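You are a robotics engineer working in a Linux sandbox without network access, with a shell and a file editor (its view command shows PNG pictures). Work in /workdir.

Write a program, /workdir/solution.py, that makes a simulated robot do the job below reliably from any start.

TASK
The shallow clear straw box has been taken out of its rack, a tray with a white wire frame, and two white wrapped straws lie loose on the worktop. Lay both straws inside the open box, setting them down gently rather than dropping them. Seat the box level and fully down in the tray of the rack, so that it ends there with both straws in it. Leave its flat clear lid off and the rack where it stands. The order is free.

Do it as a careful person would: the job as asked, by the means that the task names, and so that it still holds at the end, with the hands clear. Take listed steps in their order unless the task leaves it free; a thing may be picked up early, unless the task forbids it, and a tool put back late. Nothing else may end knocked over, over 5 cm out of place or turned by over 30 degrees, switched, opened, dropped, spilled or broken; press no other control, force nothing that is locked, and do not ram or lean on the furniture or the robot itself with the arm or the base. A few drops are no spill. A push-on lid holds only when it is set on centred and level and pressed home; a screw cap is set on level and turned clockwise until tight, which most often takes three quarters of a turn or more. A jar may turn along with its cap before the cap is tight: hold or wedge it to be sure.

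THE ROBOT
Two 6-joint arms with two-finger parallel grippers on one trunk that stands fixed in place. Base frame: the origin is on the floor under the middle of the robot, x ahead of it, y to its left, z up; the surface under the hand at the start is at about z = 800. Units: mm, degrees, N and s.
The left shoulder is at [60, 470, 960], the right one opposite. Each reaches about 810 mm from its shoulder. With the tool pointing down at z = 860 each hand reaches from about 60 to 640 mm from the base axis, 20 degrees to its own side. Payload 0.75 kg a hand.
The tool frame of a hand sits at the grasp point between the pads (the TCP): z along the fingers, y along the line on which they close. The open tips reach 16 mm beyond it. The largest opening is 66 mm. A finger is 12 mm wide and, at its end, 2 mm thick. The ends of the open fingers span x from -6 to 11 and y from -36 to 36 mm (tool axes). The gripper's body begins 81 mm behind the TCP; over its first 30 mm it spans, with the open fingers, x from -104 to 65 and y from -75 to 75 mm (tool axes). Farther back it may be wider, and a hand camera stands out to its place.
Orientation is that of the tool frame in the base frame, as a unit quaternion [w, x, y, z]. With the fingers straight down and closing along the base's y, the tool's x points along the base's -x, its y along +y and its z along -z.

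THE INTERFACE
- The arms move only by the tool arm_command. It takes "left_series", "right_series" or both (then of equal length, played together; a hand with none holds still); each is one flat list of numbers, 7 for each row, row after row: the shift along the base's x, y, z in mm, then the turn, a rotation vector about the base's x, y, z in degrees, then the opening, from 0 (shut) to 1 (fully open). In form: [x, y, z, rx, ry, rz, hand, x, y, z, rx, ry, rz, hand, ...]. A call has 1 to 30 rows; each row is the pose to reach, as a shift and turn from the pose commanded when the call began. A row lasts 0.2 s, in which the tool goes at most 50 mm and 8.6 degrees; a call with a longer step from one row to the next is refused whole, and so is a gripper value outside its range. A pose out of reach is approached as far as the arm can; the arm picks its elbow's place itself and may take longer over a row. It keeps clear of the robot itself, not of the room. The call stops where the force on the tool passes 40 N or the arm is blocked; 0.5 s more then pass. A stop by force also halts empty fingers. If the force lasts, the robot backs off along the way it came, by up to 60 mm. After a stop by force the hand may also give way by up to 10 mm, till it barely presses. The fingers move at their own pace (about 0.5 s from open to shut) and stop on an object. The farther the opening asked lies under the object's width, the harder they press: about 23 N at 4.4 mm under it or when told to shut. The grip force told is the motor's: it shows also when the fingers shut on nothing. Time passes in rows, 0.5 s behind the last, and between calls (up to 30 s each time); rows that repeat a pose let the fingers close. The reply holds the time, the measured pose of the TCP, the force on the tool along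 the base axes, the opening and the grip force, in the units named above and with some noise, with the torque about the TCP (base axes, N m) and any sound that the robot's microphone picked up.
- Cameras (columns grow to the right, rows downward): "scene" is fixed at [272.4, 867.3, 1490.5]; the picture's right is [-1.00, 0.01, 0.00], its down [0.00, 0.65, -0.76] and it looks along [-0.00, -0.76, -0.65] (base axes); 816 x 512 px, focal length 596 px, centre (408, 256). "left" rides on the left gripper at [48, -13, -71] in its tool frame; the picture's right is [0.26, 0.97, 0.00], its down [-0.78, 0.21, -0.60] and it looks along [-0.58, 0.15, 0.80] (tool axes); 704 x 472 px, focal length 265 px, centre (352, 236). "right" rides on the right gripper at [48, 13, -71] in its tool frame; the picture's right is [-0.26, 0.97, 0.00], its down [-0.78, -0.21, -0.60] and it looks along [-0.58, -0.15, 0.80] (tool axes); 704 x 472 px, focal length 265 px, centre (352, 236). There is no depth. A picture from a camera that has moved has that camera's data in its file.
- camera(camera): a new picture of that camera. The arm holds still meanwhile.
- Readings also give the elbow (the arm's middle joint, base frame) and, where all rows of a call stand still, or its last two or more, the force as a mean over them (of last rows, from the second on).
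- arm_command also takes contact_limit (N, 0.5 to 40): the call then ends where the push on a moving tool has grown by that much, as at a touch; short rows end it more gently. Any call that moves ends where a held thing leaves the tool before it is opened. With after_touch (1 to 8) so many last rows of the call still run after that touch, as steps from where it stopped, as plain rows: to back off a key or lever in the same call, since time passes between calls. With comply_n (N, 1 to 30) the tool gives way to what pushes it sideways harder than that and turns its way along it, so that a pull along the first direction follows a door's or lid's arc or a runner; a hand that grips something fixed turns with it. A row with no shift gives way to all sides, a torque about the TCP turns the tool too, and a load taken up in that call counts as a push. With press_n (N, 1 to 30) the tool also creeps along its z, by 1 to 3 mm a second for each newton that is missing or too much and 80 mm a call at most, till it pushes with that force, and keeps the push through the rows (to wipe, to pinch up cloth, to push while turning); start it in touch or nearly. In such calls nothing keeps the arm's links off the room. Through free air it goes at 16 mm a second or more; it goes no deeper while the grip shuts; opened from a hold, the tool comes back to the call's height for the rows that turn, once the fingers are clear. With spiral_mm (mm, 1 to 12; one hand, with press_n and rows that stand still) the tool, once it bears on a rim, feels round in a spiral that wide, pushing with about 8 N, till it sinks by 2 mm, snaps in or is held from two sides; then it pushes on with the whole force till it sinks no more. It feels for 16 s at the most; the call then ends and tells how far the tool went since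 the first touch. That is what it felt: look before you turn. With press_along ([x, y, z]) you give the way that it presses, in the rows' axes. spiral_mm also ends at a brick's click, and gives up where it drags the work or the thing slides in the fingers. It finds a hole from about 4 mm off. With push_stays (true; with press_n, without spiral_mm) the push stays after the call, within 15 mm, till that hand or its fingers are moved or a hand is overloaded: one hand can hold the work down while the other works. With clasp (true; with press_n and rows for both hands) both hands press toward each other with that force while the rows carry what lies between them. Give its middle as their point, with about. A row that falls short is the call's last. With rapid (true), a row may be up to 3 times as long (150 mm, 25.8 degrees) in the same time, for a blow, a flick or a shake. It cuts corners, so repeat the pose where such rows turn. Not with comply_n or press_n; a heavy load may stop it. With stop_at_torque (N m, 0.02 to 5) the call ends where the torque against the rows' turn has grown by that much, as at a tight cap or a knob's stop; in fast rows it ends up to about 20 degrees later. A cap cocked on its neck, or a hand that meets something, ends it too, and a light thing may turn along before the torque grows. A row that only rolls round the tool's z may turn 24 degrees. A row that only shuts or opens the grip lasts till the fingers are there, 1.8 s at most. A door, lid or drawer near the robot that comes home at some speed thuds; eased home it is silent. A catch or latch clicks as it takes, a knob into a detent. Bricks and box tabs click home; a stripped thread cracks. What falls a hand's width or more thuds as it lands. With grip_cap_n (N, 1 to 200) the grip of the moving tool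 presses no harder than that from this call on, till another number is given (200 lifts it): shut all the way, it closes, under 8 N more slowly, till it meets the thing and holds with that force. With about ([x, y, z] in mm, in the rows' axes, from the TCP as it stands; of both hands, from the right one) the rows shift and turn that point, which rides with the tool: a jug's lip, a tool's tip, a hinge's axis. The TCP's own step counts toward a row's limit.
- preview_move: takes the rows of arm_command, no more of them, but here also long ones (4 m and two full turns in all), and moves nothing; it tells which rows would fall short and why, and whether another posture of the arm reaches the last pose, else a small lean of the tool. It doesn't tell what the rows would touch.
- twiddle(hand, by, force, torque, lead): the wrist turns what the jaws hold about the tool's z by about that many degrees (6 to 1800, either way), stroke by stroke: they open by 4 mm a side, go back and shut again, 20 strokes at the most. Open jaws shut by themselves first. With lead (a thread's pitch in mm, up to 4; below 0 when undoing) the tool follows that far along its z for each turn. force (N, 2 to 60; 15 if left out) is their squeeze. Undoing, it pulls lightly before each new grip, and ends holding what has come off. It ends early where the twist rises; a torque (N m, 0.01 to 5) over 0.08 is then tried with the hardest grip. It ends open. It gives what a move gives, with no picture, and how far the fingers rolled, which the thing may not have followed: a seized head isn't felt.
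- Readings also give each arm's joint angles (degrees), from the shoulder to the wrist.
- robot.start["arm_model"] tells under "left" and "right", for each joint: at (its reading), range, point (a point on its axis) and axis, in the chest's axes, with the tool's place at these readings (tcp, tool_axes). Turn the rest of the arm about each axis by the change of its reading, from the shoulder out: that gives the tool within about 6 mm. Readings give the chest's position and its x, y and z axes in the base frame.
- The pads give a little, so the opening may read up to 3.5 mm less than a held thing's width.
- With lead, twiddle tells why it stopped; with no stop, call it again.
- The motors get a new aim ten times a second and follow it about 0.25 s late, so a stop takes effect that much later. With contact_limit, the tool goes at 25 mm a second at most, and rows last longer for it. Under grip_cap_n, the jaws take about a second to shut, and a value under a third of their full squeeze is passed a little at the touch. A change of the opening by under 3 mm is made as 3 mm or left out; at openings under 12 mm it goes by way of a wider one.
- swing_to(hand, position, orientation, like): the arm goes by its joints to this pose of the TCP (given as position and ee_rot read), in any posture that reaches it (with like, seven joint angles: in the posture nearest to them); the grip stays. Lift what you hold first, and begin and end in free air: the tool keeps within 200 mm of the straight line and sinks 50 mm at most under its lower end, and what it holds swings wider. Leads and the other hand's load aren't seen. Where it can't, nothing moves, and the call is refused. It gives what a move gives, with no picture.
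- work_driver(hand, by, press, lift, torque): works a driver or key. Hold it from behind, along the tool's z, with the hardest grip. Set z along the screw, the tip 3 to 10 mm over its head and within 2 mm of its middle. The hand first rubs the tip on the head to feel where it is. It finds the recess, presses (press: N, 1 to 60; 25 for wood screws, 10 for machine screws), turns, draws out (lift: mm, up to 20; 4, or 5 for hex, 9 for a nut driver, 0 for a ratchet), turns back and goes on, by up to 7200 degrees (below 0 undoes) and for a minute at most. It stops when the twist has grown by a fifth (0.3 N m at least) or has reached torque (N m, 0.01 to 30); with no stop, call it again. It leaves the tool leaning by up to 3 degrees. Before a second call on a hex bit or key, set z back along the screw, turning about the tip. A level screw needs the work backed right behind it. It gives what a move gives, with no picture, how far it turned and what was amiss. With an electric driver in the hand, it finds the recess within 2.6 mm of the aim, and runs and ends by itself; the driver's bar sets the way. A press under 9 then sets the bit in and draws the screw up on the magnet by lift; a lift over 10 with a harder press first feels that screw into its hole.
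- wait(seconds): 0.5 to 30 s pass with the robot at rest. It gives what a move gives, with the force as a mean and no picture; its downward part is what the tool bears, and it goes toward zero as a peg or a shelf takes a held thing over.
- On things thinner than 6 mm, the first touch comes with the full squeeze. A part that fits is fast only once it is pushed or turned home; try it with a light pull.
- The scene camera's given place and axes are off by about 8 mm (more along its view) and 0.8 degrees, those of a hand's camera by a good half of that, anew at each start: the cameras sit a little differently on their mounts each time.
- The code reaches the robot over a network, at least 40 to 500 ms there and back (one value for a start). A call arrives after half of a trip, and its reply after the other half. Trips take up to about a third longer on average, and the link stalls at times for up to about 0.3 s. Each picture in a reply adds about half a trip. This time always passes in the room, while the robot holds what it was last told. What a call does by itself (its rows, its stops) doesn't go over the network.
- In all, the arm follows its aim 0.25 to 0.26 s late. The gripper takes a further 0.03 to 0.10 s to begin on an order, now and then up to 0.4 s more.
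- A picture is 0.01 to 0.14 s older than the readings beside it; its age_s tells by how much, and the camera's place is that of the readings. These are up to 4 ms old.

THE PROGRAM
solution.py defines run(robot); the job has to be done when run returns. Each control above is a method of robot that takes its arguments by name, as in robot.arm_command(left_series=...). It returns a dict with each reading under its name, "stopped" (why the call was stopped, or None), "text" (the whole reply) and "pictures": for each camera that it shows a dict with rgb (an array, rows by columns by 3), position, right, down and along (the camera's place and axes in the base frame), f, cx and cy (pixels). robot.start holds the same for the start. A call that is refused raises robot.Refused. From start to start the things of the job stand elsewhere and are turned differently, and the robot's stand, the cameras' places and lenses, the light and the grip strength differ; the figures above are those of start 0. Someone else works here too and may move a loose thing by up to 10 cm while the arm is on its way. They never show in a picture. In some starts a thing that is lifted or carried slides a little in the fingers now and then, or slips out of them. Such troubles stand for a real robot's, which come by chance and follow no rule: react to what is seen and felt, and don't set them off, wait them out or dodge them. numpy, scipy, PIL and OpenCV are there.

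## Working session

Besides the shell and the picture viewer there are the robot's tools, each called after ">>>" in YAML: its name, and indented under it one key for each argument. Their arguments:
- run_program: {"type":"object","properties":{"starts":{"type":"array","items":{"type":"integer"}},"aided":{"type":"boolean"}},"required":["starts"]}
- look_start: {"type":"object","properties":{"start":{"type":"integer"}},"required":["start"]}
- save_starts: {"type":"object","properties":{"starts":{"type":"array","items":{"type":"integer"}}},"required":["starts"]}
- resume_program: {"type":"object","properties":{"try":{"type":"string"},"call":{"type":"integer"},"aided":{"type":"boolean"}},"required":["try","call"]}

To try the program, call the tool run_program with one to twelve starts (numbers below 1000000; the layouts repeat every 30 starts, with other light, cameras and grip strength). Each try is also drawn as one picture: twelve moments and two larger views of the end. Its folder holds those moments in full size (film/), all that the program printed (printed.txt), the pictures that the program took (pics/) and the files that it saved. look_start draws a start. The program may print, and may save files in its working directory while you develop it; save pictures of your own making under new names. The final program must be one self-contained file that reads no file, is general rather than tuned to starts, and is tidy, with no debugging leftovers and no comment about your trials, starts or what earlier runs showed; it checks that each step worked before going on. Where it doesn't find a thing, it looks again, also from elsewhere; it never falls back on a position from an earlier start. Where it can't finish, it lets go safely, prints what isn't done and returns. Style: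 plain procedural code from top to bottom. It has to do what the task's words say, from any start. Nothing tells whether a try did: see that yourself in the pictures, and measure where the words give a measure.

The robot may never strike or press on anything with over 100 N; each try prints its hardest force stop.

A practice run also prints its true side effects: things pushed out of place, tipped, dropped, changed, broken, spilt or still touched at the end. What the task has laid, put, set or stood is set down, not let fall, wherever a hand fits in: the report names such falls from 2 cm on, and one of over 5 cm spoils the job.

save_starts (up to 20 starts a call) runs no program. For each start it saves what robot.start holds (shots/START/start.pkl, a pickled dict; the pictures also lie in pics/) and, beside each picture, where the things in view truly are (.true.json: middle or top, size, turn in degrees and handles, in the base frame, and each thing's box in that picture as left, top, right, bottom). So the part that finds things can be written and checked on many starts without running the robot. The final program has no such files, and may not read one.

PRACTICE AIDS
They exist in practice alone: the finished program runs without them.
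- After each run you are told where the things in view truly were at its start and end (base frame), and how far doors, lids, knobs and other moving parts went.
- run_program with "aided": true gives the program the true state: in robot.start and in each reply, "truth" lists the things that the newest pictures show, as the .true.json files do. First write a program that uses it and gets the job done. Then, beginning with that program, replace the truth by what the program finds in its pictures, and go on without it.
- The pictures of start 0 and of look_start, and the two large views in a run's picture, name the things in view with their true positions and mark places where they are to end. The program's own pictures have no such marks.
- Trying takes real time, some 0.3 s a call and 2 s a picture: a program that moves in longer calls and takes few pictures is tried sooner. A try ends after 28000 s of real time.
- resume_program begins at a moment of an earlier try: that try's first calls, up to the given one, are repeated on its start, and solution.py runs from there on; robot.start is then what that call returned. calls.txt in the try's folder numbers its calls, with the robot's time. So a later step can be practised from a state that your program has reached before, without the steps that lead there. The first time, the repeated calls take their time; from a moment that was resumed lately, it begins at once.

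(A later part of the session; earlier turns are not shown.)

>>> run_program:
  starts: [94,95,96,97,98,99,100,101,102,103,104,105]
  aided: false

```text
start 94: the program ran to its end; ended at 859 s after 358 calls; force stops 0; side effects: none; picture: runs/073_start94/film.png
truly, at the start (base frame, mm): wrapped straw middle [397.0, 148.0, 803.0], turned -86.0 degrees; clear straw box middle [409.0, 2.0, 820.0], turned 88.0 degrees; wrapped straw middle [281.0, 244.0, 803.0], turned 118.0 degrees; cup rack top [335.0, -210.0, 804.0], turned -92.0 degrees; cup rack middle [357.0, -211.0, 904.0], turned -92.0 degrees; bottle cap middle [616.0, 391.0, 917.0], turned -30.0 degrees; bottle cap middle [671.0, 349.0, 954.0], turned -20.0 degrees; sesame oil bottle middle [616.0, 391.0, 870.0], turned -30.0 degrees; vinegar bottle middle [671.0, 349.0, 880.0], turned -20.0 degrees; bottle cap middle [663.0, 406.0, 930.0], turned -50.0 degrees; chilli oil bottle middle [663.0, 406.0, 877.0], turned -50.0 degrees; bottle cap middle [731.0, 363.0, 981.0], turned 2.0 degrees; oyster sauce bottle middle [731.0, 363.0, 897.0], turned 2.0 degrees; soy sauce bottle middle [711.0, 431.0, 930.0], turned -10.0 degrees; turntable tray middle [691.0, 428.0, 820.0], turned to -0.0 degrees (shut 0.0, open 360.0)
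truly, at the end (base frame, mm): wrapped straw middle [334.0, -227.0, 811.0], turned -72.0 degrees; clear straw box middle [334.0, -214.0, 824.0], turned 88.0 degrees; wrapped straw middle [335.0, -199.0, 811.0], turned 108.0 degrees; cup rack top [335.0, -210.0, 804.0], turned -92.0 degrees; cup rack middle [357.0, -211.0, 904.0], turned -92.0 degrees; straw box lid middle [330.0, -600.0, 802.0], turned -90.0 degrees; glove box middle [450.0, 600.0, 821.0], turned -90.0 degrees; bottle cap middle [616.0, 391.0, 917.0], turned -30.0 degrees; sesame oil bottle middle [616.0, 391.0, 870.0], turned -30.0 degrees
truly, parts that move: turntable tray turns from 0 (shut) to 360 (open) degrees: -0 at the start, -0 to -0 on the way, -0 at the end; top left unit drawer slides from 0 (shut) to 273 (open) mm: 0 at the start, 0 to 0 on the way, 0 at the end; left sink cupboard door turns from 0 (shut) to 108 (open) degrees: 0 at the start, 0 to 0 on the way, 0 at the end; right sink cupboard door turns from 0 (shut) to 108 (open) degrees: 0 at the start, 0 to 0 on the way, 0 at the end
Setback: the first straw is no longer where it was
Both straws lie in the box, and the box is seated.

start 95: the program ran to its end; ended at 468 s after 196 calls; force stops 0; side effects: none; picture: runs/073_start95/film.png
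truly, at the start (base frame, mm): wrapped straw middle [381.0, 107.0, 803.0], turned 88.0 degrees; clear straw box middle [281.0, -46.0, 820.0], turned -171.0 degrees; wrapped straw middle [319.0, 189.0, 803.0], turned 52.0 degrees; cup rack top [330.0, -274.0, 804.0], turned 94.0 degrees; cup rack middle [308.0, -275.0, 904.0], turned 94.0 degrees
truly, at the end (base frame, mm): wrapped straw middle [322.0, -262.0, 811.0], turned 115.0 degrees; clear straw box middle [327.0, -275.0, 824.0], turned -85.0 degrees; wrapped straw middle [326.0, -289.0, 811.0], turned 115.0 degrees; cup rack top [330.0, -274.0, 804.0], turned 94.0 degrees; cup rack middle [308.0, -275.0, 904.0], turned 94.0 degrees; straw box lid middle [330.0, -600.0, 802.0], turned -90.0 degrees; glove box middle [450.0, 600.0, 821.0], turned -90.0 degrees; bottle cap middle [616.0, 391.0, 917.0], turned -30.0 degrees
truly, parts that move: top left unit drawer slides from 0 (shut) to 273 (open) mm: 0 at the start, 0 to 0 on the way, 0 at the end; turntable tray turns from 0 (shut) to 360 (open) degrees: -0 at the start, -0 to -0 on the way, -0 at the end; left sink cupboard door turns from 0 (shut) to 108 (open) degrees: 0 at the start, 0 to 0 on the way, 0 at the end; right sink cupboard door turns from 0 (shut) to 108 (open) degrees: 0 at the start, 0 to 0 on the way, 0 at the end
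Both straws lie in the box, and the box is seated.

start 96: the program ran to its end; ended at 525 s after 217 calls; force stops 0; side effects: none; picture: runs/073_start96/film.png
truly, at the start (base frame, mm): wrapped straw middle [458.0, 175.0, 803.0], turned 87.0 degrees; clear straw box middle [359.0, 39.0, 820.0], turned 80.0 degrees; wrapped straw middle [472.0, 308.0, 803.0], turned -18.0 degrees; cup rack top [470.0, -150.0, 804.0], turned 90.0 degrees; cup rack middle [448.0, -150.0, 904.0], turned 90.0 degrees
truly, at the end (base frame, mm): wrapped straw middle [471.0, -131.0, 811.0], turned -70.0 degrees; clear straw box middle [471.0, -147.0, 824.0], turned -90.0 degrees; wrapped straw middle [461.0, -165.0, 811.0], turned 111.0 degrees; cup rack top [470.0, -150.0, 804.0], turned 90.0 degrees; straw box lid middle [380.0, -550.0, 802.0], turned -90.0 degrees; cup rack middle [448.0, -150.0, 904.0], turned 90.0 degrees
truly, parts that move: turntable tray turns from 0 (shut) to 360 (open) degrees: -0 at the start, -0 to -0 on the way, -0 at the end; left sink cupboard door turns from 0 (shut) to 108 (open) degrees: 0 at the start, 0 to 0 on the way, 0 at the end
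Both straws lie in the box, and the box is seated.

start 97: the program ran to its end; ended at 484 s after 191 calls; force stops 0; side effects: none; picture: runs/073_start97/film.png
truly, at the start (base frame, mm): wrapped straw middle [434.0, 146.0, 803.0], turned 90.0 degrees; clear straw box middle [400.0, 40.0, 820.0], turned -90.0 degrees; wrapped straw middle [317.0, 299.0, 803.0], turned -167.0 degrees; cup rack top [361.0, -114.0, 804.0], turned 91.0 degrees; cup rack middle [339.0, -114.0, 904.0], turned 91.0 degrees; bottle cap middle [616.0, 441.0, 917.0], turned -30.0 degrees; bottle cap middle [671.0, 399.0, 954.0], turned -20.0 degrees; sesame oil bottle middle [616.0, 441.0, 870.0], turned -30.0 degrees; bottle cap middle [663.0, 456.0, 930.0], turned -50.0 degrees; vinegar bottle middle [671.0, 399.0, 880.0], turned -20.0 degrees; jar lid middle [638.0, 528.0, 902.0], turned -90.0 degrees; chilli oil bottle middle [663.0, 456.0, 877.0], turned -50.0 degrees; bottle cap middle [711.0, 481.0, 1035.0], turned -10.0 degrees; bottle cap middle [731.0, 413.0, 981.0], turned 2.0 degrees; pepper jar middle [638.0, 528.0, 863.0], turned -90.0 degrees; soy sauce bottle middle [711.0, 481.0, 930.0], turned -10.0 degrees
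truly, at the end (base frame, mm): wrapped straw middle [360.0, -124.0, 811.0], turned 72.0 degrees; clear straw box middle [361.0, -110.0, 824.0], turned -89.0 degrees; wrapped straw middle [363.0, -96.0, 811.0], turned -106.0 degrees; cup rack top [361.0, -114.0, 804.0], turned 91.0 degrees; straw box lid middle [330.0, -550.0, 802.0], turned -90.0 degrees; cup rack middle [339.0, -114.0, 904.0], turned 91.0 degrees; bottle cap middle [616.0, 441.0, 917.0], turned -30.0 degrees; glove box middle [450.0, 650.0, 821.0], turned -90.0 degrees; sesame oil bottle middle [616.0, 441.0, 870.0], turned -30.0 degrees
truly, parts that move: turntable tray turns from 0 (shut) to 360 (open) degrees: -0 at the start, -0 to -0 on the way, -0 at the end; left sink cupboard door turns from 0 (shut) to 108 (open) degrees: 0 at the start, 0 to 0 on the way, 0 at the end
Setback: the left arm was stopped: stopped in row 8 (left hand): the held thing left the tool; the commanded pose is now the measured one
Both straws lie in the box, and the box is seated.

start 98: the program ran to its end; ended at 547 s after 234 calls; force stops 0; side effects: none; picture: runs/073_start98/film.png
truly, at the start (base frame, mm): wrapped straw middle [496.0, 260.0, 803.0], turned -105.0 degrees; clear straw box middle [380.0, 102.0, 820.0], turned 17.0 degrees; wrapped straw middle [379.0, 298.0, 803.0], turned 5.0 degrees; cup rack top [470.0, -100.0, 804.0], turned 90.0 degrees; cup rack middle [448.0, -100.0, 904.0], turned 90.0 degrees; bottle cap middle [666.0, 491.0, 917.0], turned -30.0 degrees; bottle cap middle [721.0, 449.0, 954.0], turned -20.0 degrees; sesame oil bottle middle [666.0, 491.0, 870.0], turned -30.0 degrees
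truly, at the end (base frame, mm): wrapped straw middle [470.0, -112.0, 811.0], turned 110.0 degrees; clear straw box middle [471.0, -97.0, 824.0], turned -90.0 degrees; wrapped straw middle [471.0, -84.0, 811.0], turned -71.0 degrees; cup rack top [470.0, -100.0, 804.0], turned 90.0 degrees; straw box lid middle [380.0, -500.0, 802.0], turned -90.0 degrees; cup rack middle [448.0, -100.0, 904.0], turned 90.0 degrees
truly, parts that move: turntable tray turns from 0 (shut) to 360 (open) degrees: -0 at the start, -0 to -0 on the way, -0 at the end; left sink cupboard door turns from 0 (shut) to 108 (open) degrees: 0 at the start, 0 to 0 on the way, 0 at the end
Setback: the box has slid in the fingers
Both straws lie in the box, and the box is seated.

start 99: the program ran to its end; ended at 669 s after 268 calls; force stops 0; side effects: none; picture: runs/073_start99/film.png
truly, at the start (base frame, mm): wrapped straw middle [259.0, 136.0, 803.0], turned 162.0 degrees; clear straw box middle [443.0, 60.0, 820.0], turned 98.0 degrees; wrapped straw middle [371.0, 264.0, 803.0], turned -97.0 degrees; cup rack top [385.0, -136.0, 804.0], turned -100.0 degrees; cup rack middle [406.0, -140.0, 904.0], turned -100.0 degrees; bottle cap middle [616.0, 441.0, 917.0], turned -30.0 degrees; bottle cap middle [671.0, 399.0, 954.0], turned -20.0 degrees; sesame oil bottle middle [616.0, 441.0, 870.0], turned -30.0 degrees; bottle cap middle [663.0, 456.0, 930.0], turned -50.0 degrees; vinegar bottle middle [671.0, 399.0, 880.0], turned -20.0 degrees; bottle cap middle [711.0, 481.0, 1035.0], turned -10.0 degrees
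truly, at the end (base frame, mm): wrapped straw middle [382.0, -153.0, 811.0], turned 60.0 degrees; clear straw box middle [385.0, -139.0, 824.0], turned 80.0 degrees; wrapped straw middle [390.0, -126.0, 811.0], turned -120.0 degrees; cup rack top [385.0, -136.0, 804.0], turned -100.0 degrees; straw box lid middle [330.0, -550.0, 802.0], turned -90.0 degrees; cup rack middle [406.0, -140.0, 904.0], turned -100.0 degrees; bottle cap middle [616.0, 441.0, 917.0], turned -30.0 degrees; glove box middle [450.0, 650.0, 821.0], turned -90.0 degrees
truly, parts that move: turntable tray turns from 0 (shut) to 360 (open) degrees: -0 at the start, -0 to -0 on the way, -0 at the end; top left unit drawer slides from 0 (shut) to 273 (open) mm: 0 at the start, 0 to 0 on the way, 0 at the end; left sink cupboard door turns from 0 (shut) to 108 (open) degrees: 0 at the start, 0 to 0 on the way, 0 at the end; right sink cupboard door turns from 0 (shut) to 108 (open) degrees: 0 at the start, 0 to 0 on the way, 0 at the end
Setback: the first straw is no longer where it was
Both straws lie in the box, and the box is seated.

start 100: the program ran to its end; ended at 624 s after 254 calls; force stops 0; side effects: none; picture: runs/073_start100/film.png
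truly, at the start (base frame, mm): wrapped straw middle [464.0, 200.0, 803.0], turned 93.0 degrees; clear straw box middle [381.0, 19.0, 820.0], turned 91.0 degrees; wrapped straw middle [400.0, 170.0, 803.0], turned -90.0 degrees; cup rack top [402.0, -165.0, 804.0], turned -93.0 degrees; cup rack middle [424.0, -166.0, 904.0], turned -93.0 degrees; bottle cap middle [616.0, 391.0, 917.0], turned -30.0 degrees; bottle cap middle [671.0, 349.0, 954.0], turned -20.0 degrees; sesame oil bottle middle [616.0, 391.0, 870.0], turned -30.0 degrees; vinegar bottle middle [671.0, 349.0, 880.0], turned -20.0 degrees; bottle cap middle [663.0, 406.0, 930.0], turned -50.0 degrees; chilli oil bottle middle [663.0, 406.0, 877.0], turned -50.0 degrees; bottle cap middle [731.0, 363.0, 981.0], turned 2.0 degrees; jar lid middle [638.0, 478.0, 902.0], turned -90.0 degrees; oyster sauce bottle middle [731.0, 363.0, 897.0], turned 2.0 degrees; pepper jar middle [638.0, 478.0, 863.0], turned -90.0 degrees; soy sauce bottle middle [711.0, 431.0, 930.0], turned -10.0 degrees
truly, at the end (base frame, mm): wrapped straw middle [401.0, -153.0, 811.0], turned -113.0 degrees; clear straw box middle [401.0, -166.0, 824.0], turned -92.0 degrees; wrapped straw middle [400.0, -181.0, 811.0], turned 67.0 degrees; cup rack top [402.0, -165.0, 804.0], turned -93.0 degrees; straw box lid middle [330.0, -600.0, 802.0], turned -90.0 degrees; cup rack middle [424.0, -166.0, 904.0], turned -93.0 degrees; glove box middle [450.0, 600.0, 821.0], turned -90.0 degrees; bottle cap middle [616.0, 391.0, 917.0], turned -30.0 degrees; sesame oil bottle middle [616.0, 391.0, 870.0], turned -30.0 degrees
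truly, parts that move: turntable tray turns from 0 (shut) to 360 (open) degrees: -0 at the start, -0 to -0 on the way, -0 at the end; left sink cupboard door turns from 0 (shut) to 108 (open) degrees: 0 at the start, 0 to 0 on the way, 0 at the end
Both straws lie in the box, and the box is seated.

start 101: the program ran to its end; ended at 663 s after 293 calls; force stops 0; side effects: none; picture: runs/073_start101/film.png
truly, at the start (base frame, mm): wrapped straw middle [316.0, 134.0, 803.0], turned 85.0 degrees; clear straw box middle [377.0, 24.0, 820.0], turned 104.0 degrees; wrapped straw middle [384.0, 248.0, 803.0], turned 173.0 degrees; cup rack top [412.0, -165.0, 804.0], turned -89.0 degrees; cup rack middle [434.0, -165.0, 904.0], turned -89.0 degrees; bottle cap middle [616.0, 441.0, 917.0], turned -30.0 degrees; bottle cap middle [671.0, 399.0, 954.0], turned -20.0 degrees
truly, at the end (base frame, mm): wrapped straw middle [412.0, -182.0, 811.0], turned 111.0 degrees; clear straw box middle [412.0, -168.0, 824.0], turned 91.0 degrees; wrapped straw middle [410.0, -152.0, 811.0], turned 111.0 degrees; cup rack top [412.0, -165.0, 804.0], turned -89.0 degrees; straw box lid middle [330.0, -550.0, 802.0], turned -90.0 degrees; cup rack middle [434.0, -165.0, 904.0], turned -89.0 degrees; bottle cap middle [616.0, 441.0, 917.0], turned -30.0 degrees; glove box middle [450.0, 650.0, 821.0], turned -90.0 degrees
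truly, parts that move: turntable tray turns from 0 (shut) to 360 (open) degrees: -0 at the start, -0 to -0 on the way, -0 at the end; left sink cupboard door turns from 0 (shut) to 108 (open) degrees: 0 at the start, 0 to 0 on the way, 0 at the end; top left unit drawer slides from 0 (shut) to 273 (open) mm: 0 at the start, 0 to 0 on the way, 0 at the end; right sink cupboard door turns from 0 (shut) to 108 (open) degrees: 0 at the start, 0 to 0 on the way, 0 at the end
Both straws lie in the box, and the box is seated.

start 102: the program ran to its end; ended at 651 s after 232 calls; force stops 0; side effects: none; picture: runs/073_start102/film.png
truly, at the start (base frame, mm): wrapped straw middle [439.0, 191.0, 803.0], turned -101.0 degrees; clear straw box middle [295.0, 79.0, 820.0], turned -90.0 degrees; wrapped straw middle [289.0, 296.0, 803.0], turned -130.0 degrees; cup rack top [420.0, -100.0, 804.0], turned 90.0 degrees; cup rack middle [398.0, -100.0, 904.0], turned 90.0 degrees
truly, at the end (base frame, mm): wrapped straw middle [419.0, -77.0, 811.0], turned 69.0 degrees; clear straw box middle [418.0, -96.0, 824.0], turned 89.0 degrees; wrapped straw middle [420.0, -106.0, 811.0], turned 69.0 degrees; cup rack top [420.0, -100.0, 804.0], turned 90.0 degrees; straw box lid middle [330.0, -500.0, 802.0], turned -90.0 degrees; cup rack middle [398.0, -100.0, 904.0], turned 90.0 degrees; bottle cap middle [616.0, 491.0, 917.0], turned -30.0 degrees
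truly, parts that move: turntable tray turns from 0 (shut) to 360 (open) degrees: -0 at the start, -0 to -0 on the way, -0 at the end; left sink cupboard door turns from 0 (shut) to 108 (open) degrees: 0 at the start, 0 to 0 on the way, 0 at the end
Setback: the right arm was stopped: stopped in row 9 (right hand): the held thing left the tool; the commanded pose is now the measured one
Both straws lie in the box, and the box is seated.

start 103: the program ran to its end; ended at 658 s after 262 calls; force stops 0; side effects: none; picture: runs/073_start103/film.png
truly, at the start (base frame, mm): wrapped straw middle [299.0, 230.0, 803.0], turned 122.0 degrees; clear straw box middle [436.0, 64.0, 820.0], turned -90.0 degrees; wrapped straw middle [455.0, 300.0, 803.0], turned -114.0 degrees; cup rack top [430.0, -145.0, 804.0], turned -84.0 degrees; cup rack middle [452.0, -143.0, 904.0], turned -84.0 degrees; bottle cap middle [616.0, 441.0, 917.0], turned -30.0 degrees; bottle cap middle [671.0, 399.0, 954.0], turned -20.0 degrees; sesame oil bottle middle [616.0, 441.0, 870.0], turned -30.0 degrees; vinegar bottle middle [671.0, 399.0, 880.0], turned -20.0 degrees; bottle cap middle [663.0, 456.0, 930.0], turned -50.0 degrees; chilli oil bottle middle [663.0, 456.0, 877.0], turned -50.0 degrees; bottle cap middle [731.0, 413.0, 981.0], turned 2.0 degrees; jar lid middle [638.0, 528.0, 902.0], turned -90.0 degrees
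truly, at the end (base frame, mm): wrapped straw middle [432.0, -162.0, 811.0], turned 76.0 degrees; clear straw box middle [429.0, -147.0, 824.0], turned -84.0 degrees; wrapped straw middle [427.0, -133.0, 811.0], turned -104.0 degrees; cup rack top [430.0, -145.0, 804.0], turned -84.0 degrees; straw box lid middle [330.0, -550.0, 802.0], turned -90.0 degrees; cup rack middle [452.0, -143.0, 904.0], turned -84.0 degrees; bottle cap middle [616.0, 441.0, 917.0], turned -30.0 degrees; glove box middle [450.0, 650.0, 821.0], turned -90.0 degrees
truly, parts that move: turntable tray turns from 0 (shut) to 360 (open) degrees: -0 at the start, -0 to -0 on the way, -0 at the end; left sink cupboard door turns from 0 (shut) to 108 (open) degrees: 0 at the start, 0 to 0 on the way, 0 at the end; top left unit drawer slides from 0 (shut) to 273 (open) mm: 0 at the start, 0 to 0 on the way, 0 at the end; right sink cupboard door turns from 0 (shut) to 108 (open) degrees: 0 at the start, 0 to 0 on the way, 0 at the end
Setback: the first straw is no longer where it was
Both straws lie in the box, and the box is seated.

start 104: the program ran to its end; ended at 484 s after 208 calls; force stops 0; side effects: none; picture: runs/073_start104/film.png
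truly, at the start (base frame, mm): wrapped straw middle [414.0, 156.0, 803.0], turned -83.0 degrees; clear straw box middle [294.0, 37.0, 820.0], turned 70.0 degrees; wrapped straw middle [392.0, 351.0, 803.0], turned -96.0 degrees; cup rack top [446.0, -154.0, 804.0], turned -93.0 degrees; cup rack middle [468.0, -155.0, 904.0], turned -93.0 degrees; bottle cap middle [616.0, 441.0, 917.0], turned -30.0 degrees; bottle cap middle [671.0, 399.0, 954.0], turned -20.0 degrees; sesame oil bottle middle [616.0, 441.0, 870.0], turned -30.0 degrees; bottle cap middle [663.0, 456.0, 930.0], turned -50.0 degrees; vinegar bottle middle [671.0, 399.0, 880.0], turned -20.0 degrees; bottle cap middle [711.0, 481.0, 1035.0], turned -10.0 degrees; bottle cap middle [731.0, 413.0, 981.0], turned 2.0 degrees
truly, at the end (base frame, mm): wrapped straw middle [444.0, -171.0, 811.0], turned -112.0 degrees; clear straw box middle [446.0, -157.0, 824.0], turned 88.0 degrees; wrapped straw middle [446.0, -144.0, 811.0], turned -112.0 degrees; cup rack top [446.0, -154.0, 804.0], turned -93.0 degrees; straw box lid middle [330.0, -550.0, 802.0], turned -90.0 degrees; bottle cap middle [616.0, 441.0, 917.0], turned -30.0 degrees; cup rack middle [468.0, -155.0, 904.0], turned -93.0 degrees; glove box middle [450.0, 650.0, 821.0], turned -90.0 degrees
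truly, parts that move: turntable tray turns from 0 (shut) to 360 (open) degrees: -0 at the start, -0 to -0 on the way, -0 at the end; left sink cupboard door turns from 0 (shut) to 108 (open) degrees: 0 at the start, 0 to 0 on the way, 0 at the end; top left unit drawer slides from 0 (shut) to 273 (open) mm: 0 at the start, 0 to 0 on the way, 0 at the end; right sink cupboard door turns from 0 (shut) to 108 (open) degrees: 0 at the start, 0 to 0 on the way, 0 at the end
Both straws lie in the box, and the box is seated.

start 105: the program ran to its end; ended at 446 s after 182 calls; force stops 0; side effects: none; picture: runs/073_start105/film.png
truly, at the start (base frame, mm): wrapped straw middle [348.0, 89.0, 803.0], turned -108.0 degrees; clear straw box middle [289.0, -94.0, 820.0], turned -100.0 degrees; wrapped straw middle [413.0, 234.0, 803.0], turned -77.0 degrees; cup rack top [343.0, -292.0, 804.0], turned 93.0 degrees; cup rack middle [321.0, -293.0, 904.0], turned 93.0 degrees; bottle cap middle [616.0, 341.0, 917.0], turned -30.0 degrees; bottle cap middle [671.0, 299.0, 954.0], turned -20.0 degrees; sesame oil bottle middle [616.0, 341.0, 870.0], turned -30.0 degrees; vinegar bottle middle [671.0, 299.0, 880.0], turned -20.0 degrees; bottle cap middle [663.0, 356.0, 930.0], turned -50.0 degrees; chilli oil bottle middle [663.0, 356.0, 877.0], turned -50.0 degrees; bottle cap middle [731.0, 313.0, 981.0], turned 2.0 degrees
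truly, at the end (base frame, mm): wrapped straw middle [343.0, -274.0, 811.0], turned -107.0 degrees; clear straw box middle [343.0, -287.0, 824.0], turned -86.0 degrees; wrapped straw middle [344.0, -302.0, 811.0], turned -106.0 degrees; cup rack top [343.0, -292.0, 804.0], turned 93.0 degrees; cup rack middle [321.0, -293.0, 904.0], turned 93.0 degrees; glove box middle [450.0, 550.0, 821.0], turned -90.0 degrees; straw box lid middle [330.0, -650.0, 802.0], turned -90.0 degrees; bottle cap middle [616.0, 341.0, 917.0], turned -30.0 degrees
truly, parts that move: turntable tray turns from 0 (shut) to 360 (open) degrees: -0 at the start, -0 to -0 on the way, -0 at the end; left sink cupboard door turns from 0 (shut) to 108 (open) degrees: 0 at the start, 0 to 0 on the way, 0 at the end
Both straws lie in the box, and the box is seated.
```

```bash
cd /workdir && md5sum solution.py runs/073_start94/solution.py runs/073_start105/solution.py && ls runs/073_start97 runs/073_start97/film && python - <<'EOF'
import cv2,numpy as np
ims=[]
for n in range(94,106):
    f=cv2.imread('/workdir/runs/073_start%d/film.png'%n)
    im=cv2.resize(f[400:600,960:1280],None,fx=1.6,fy=1.6,interpolation=cv2.INTER_CUBIC)
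    import glob
    p=sorted(glob.glob('/workdir/runs/073_start%d/pics/*scene.png'%n))
    if p: im=cv2.resize(cv2.imread(p[-1]),(512,320),interpolation=cv2.INTER_AREA)
    cv2.putText(im,str(n),(6,310),0,.8,(0,255,255),2);ims.append(im)
cv2.imwrite('/workdir/dev/ends.png',np.vstack([np.hstack(ims[i:i+3]) for i in range(0,12,3)]))
EOF
for n in 97 102; do echo == $n; grep -n -i 'left the tool\|stop' runs/073_start$n/calls.txt | cut -c1-200 | head -3; done; head -5 runs/073_start97/calls.txt | cut -c1-200
```

```text
f1d9db0c4b528098fee267a71903d15d  solution.py
f1d9db0c4b528098fee267a71903d15d  runs/073_start94/solution.py
f1d9db0c4b528098fee267a71903d15d  runs/073_start105/solution.py
runs/073_start97:
calls.txt
film
film.png
pics
printed.txt
solution.py

runs/073_start97/film:
00_0s.png
01_50s.png
02_71s.png
03_102s.png
04_127s.png
05_185s.png
06_219s.png
07_279s.png
08_351s.png
09_406s.png
10_451s.png
11_484s.png
== 97
== 102
1 1.1 s swing_to
2 2.2 s swing_to
3 5.8 s arm_command
4 10.5 s arm_command
5 10.7 s camera
```

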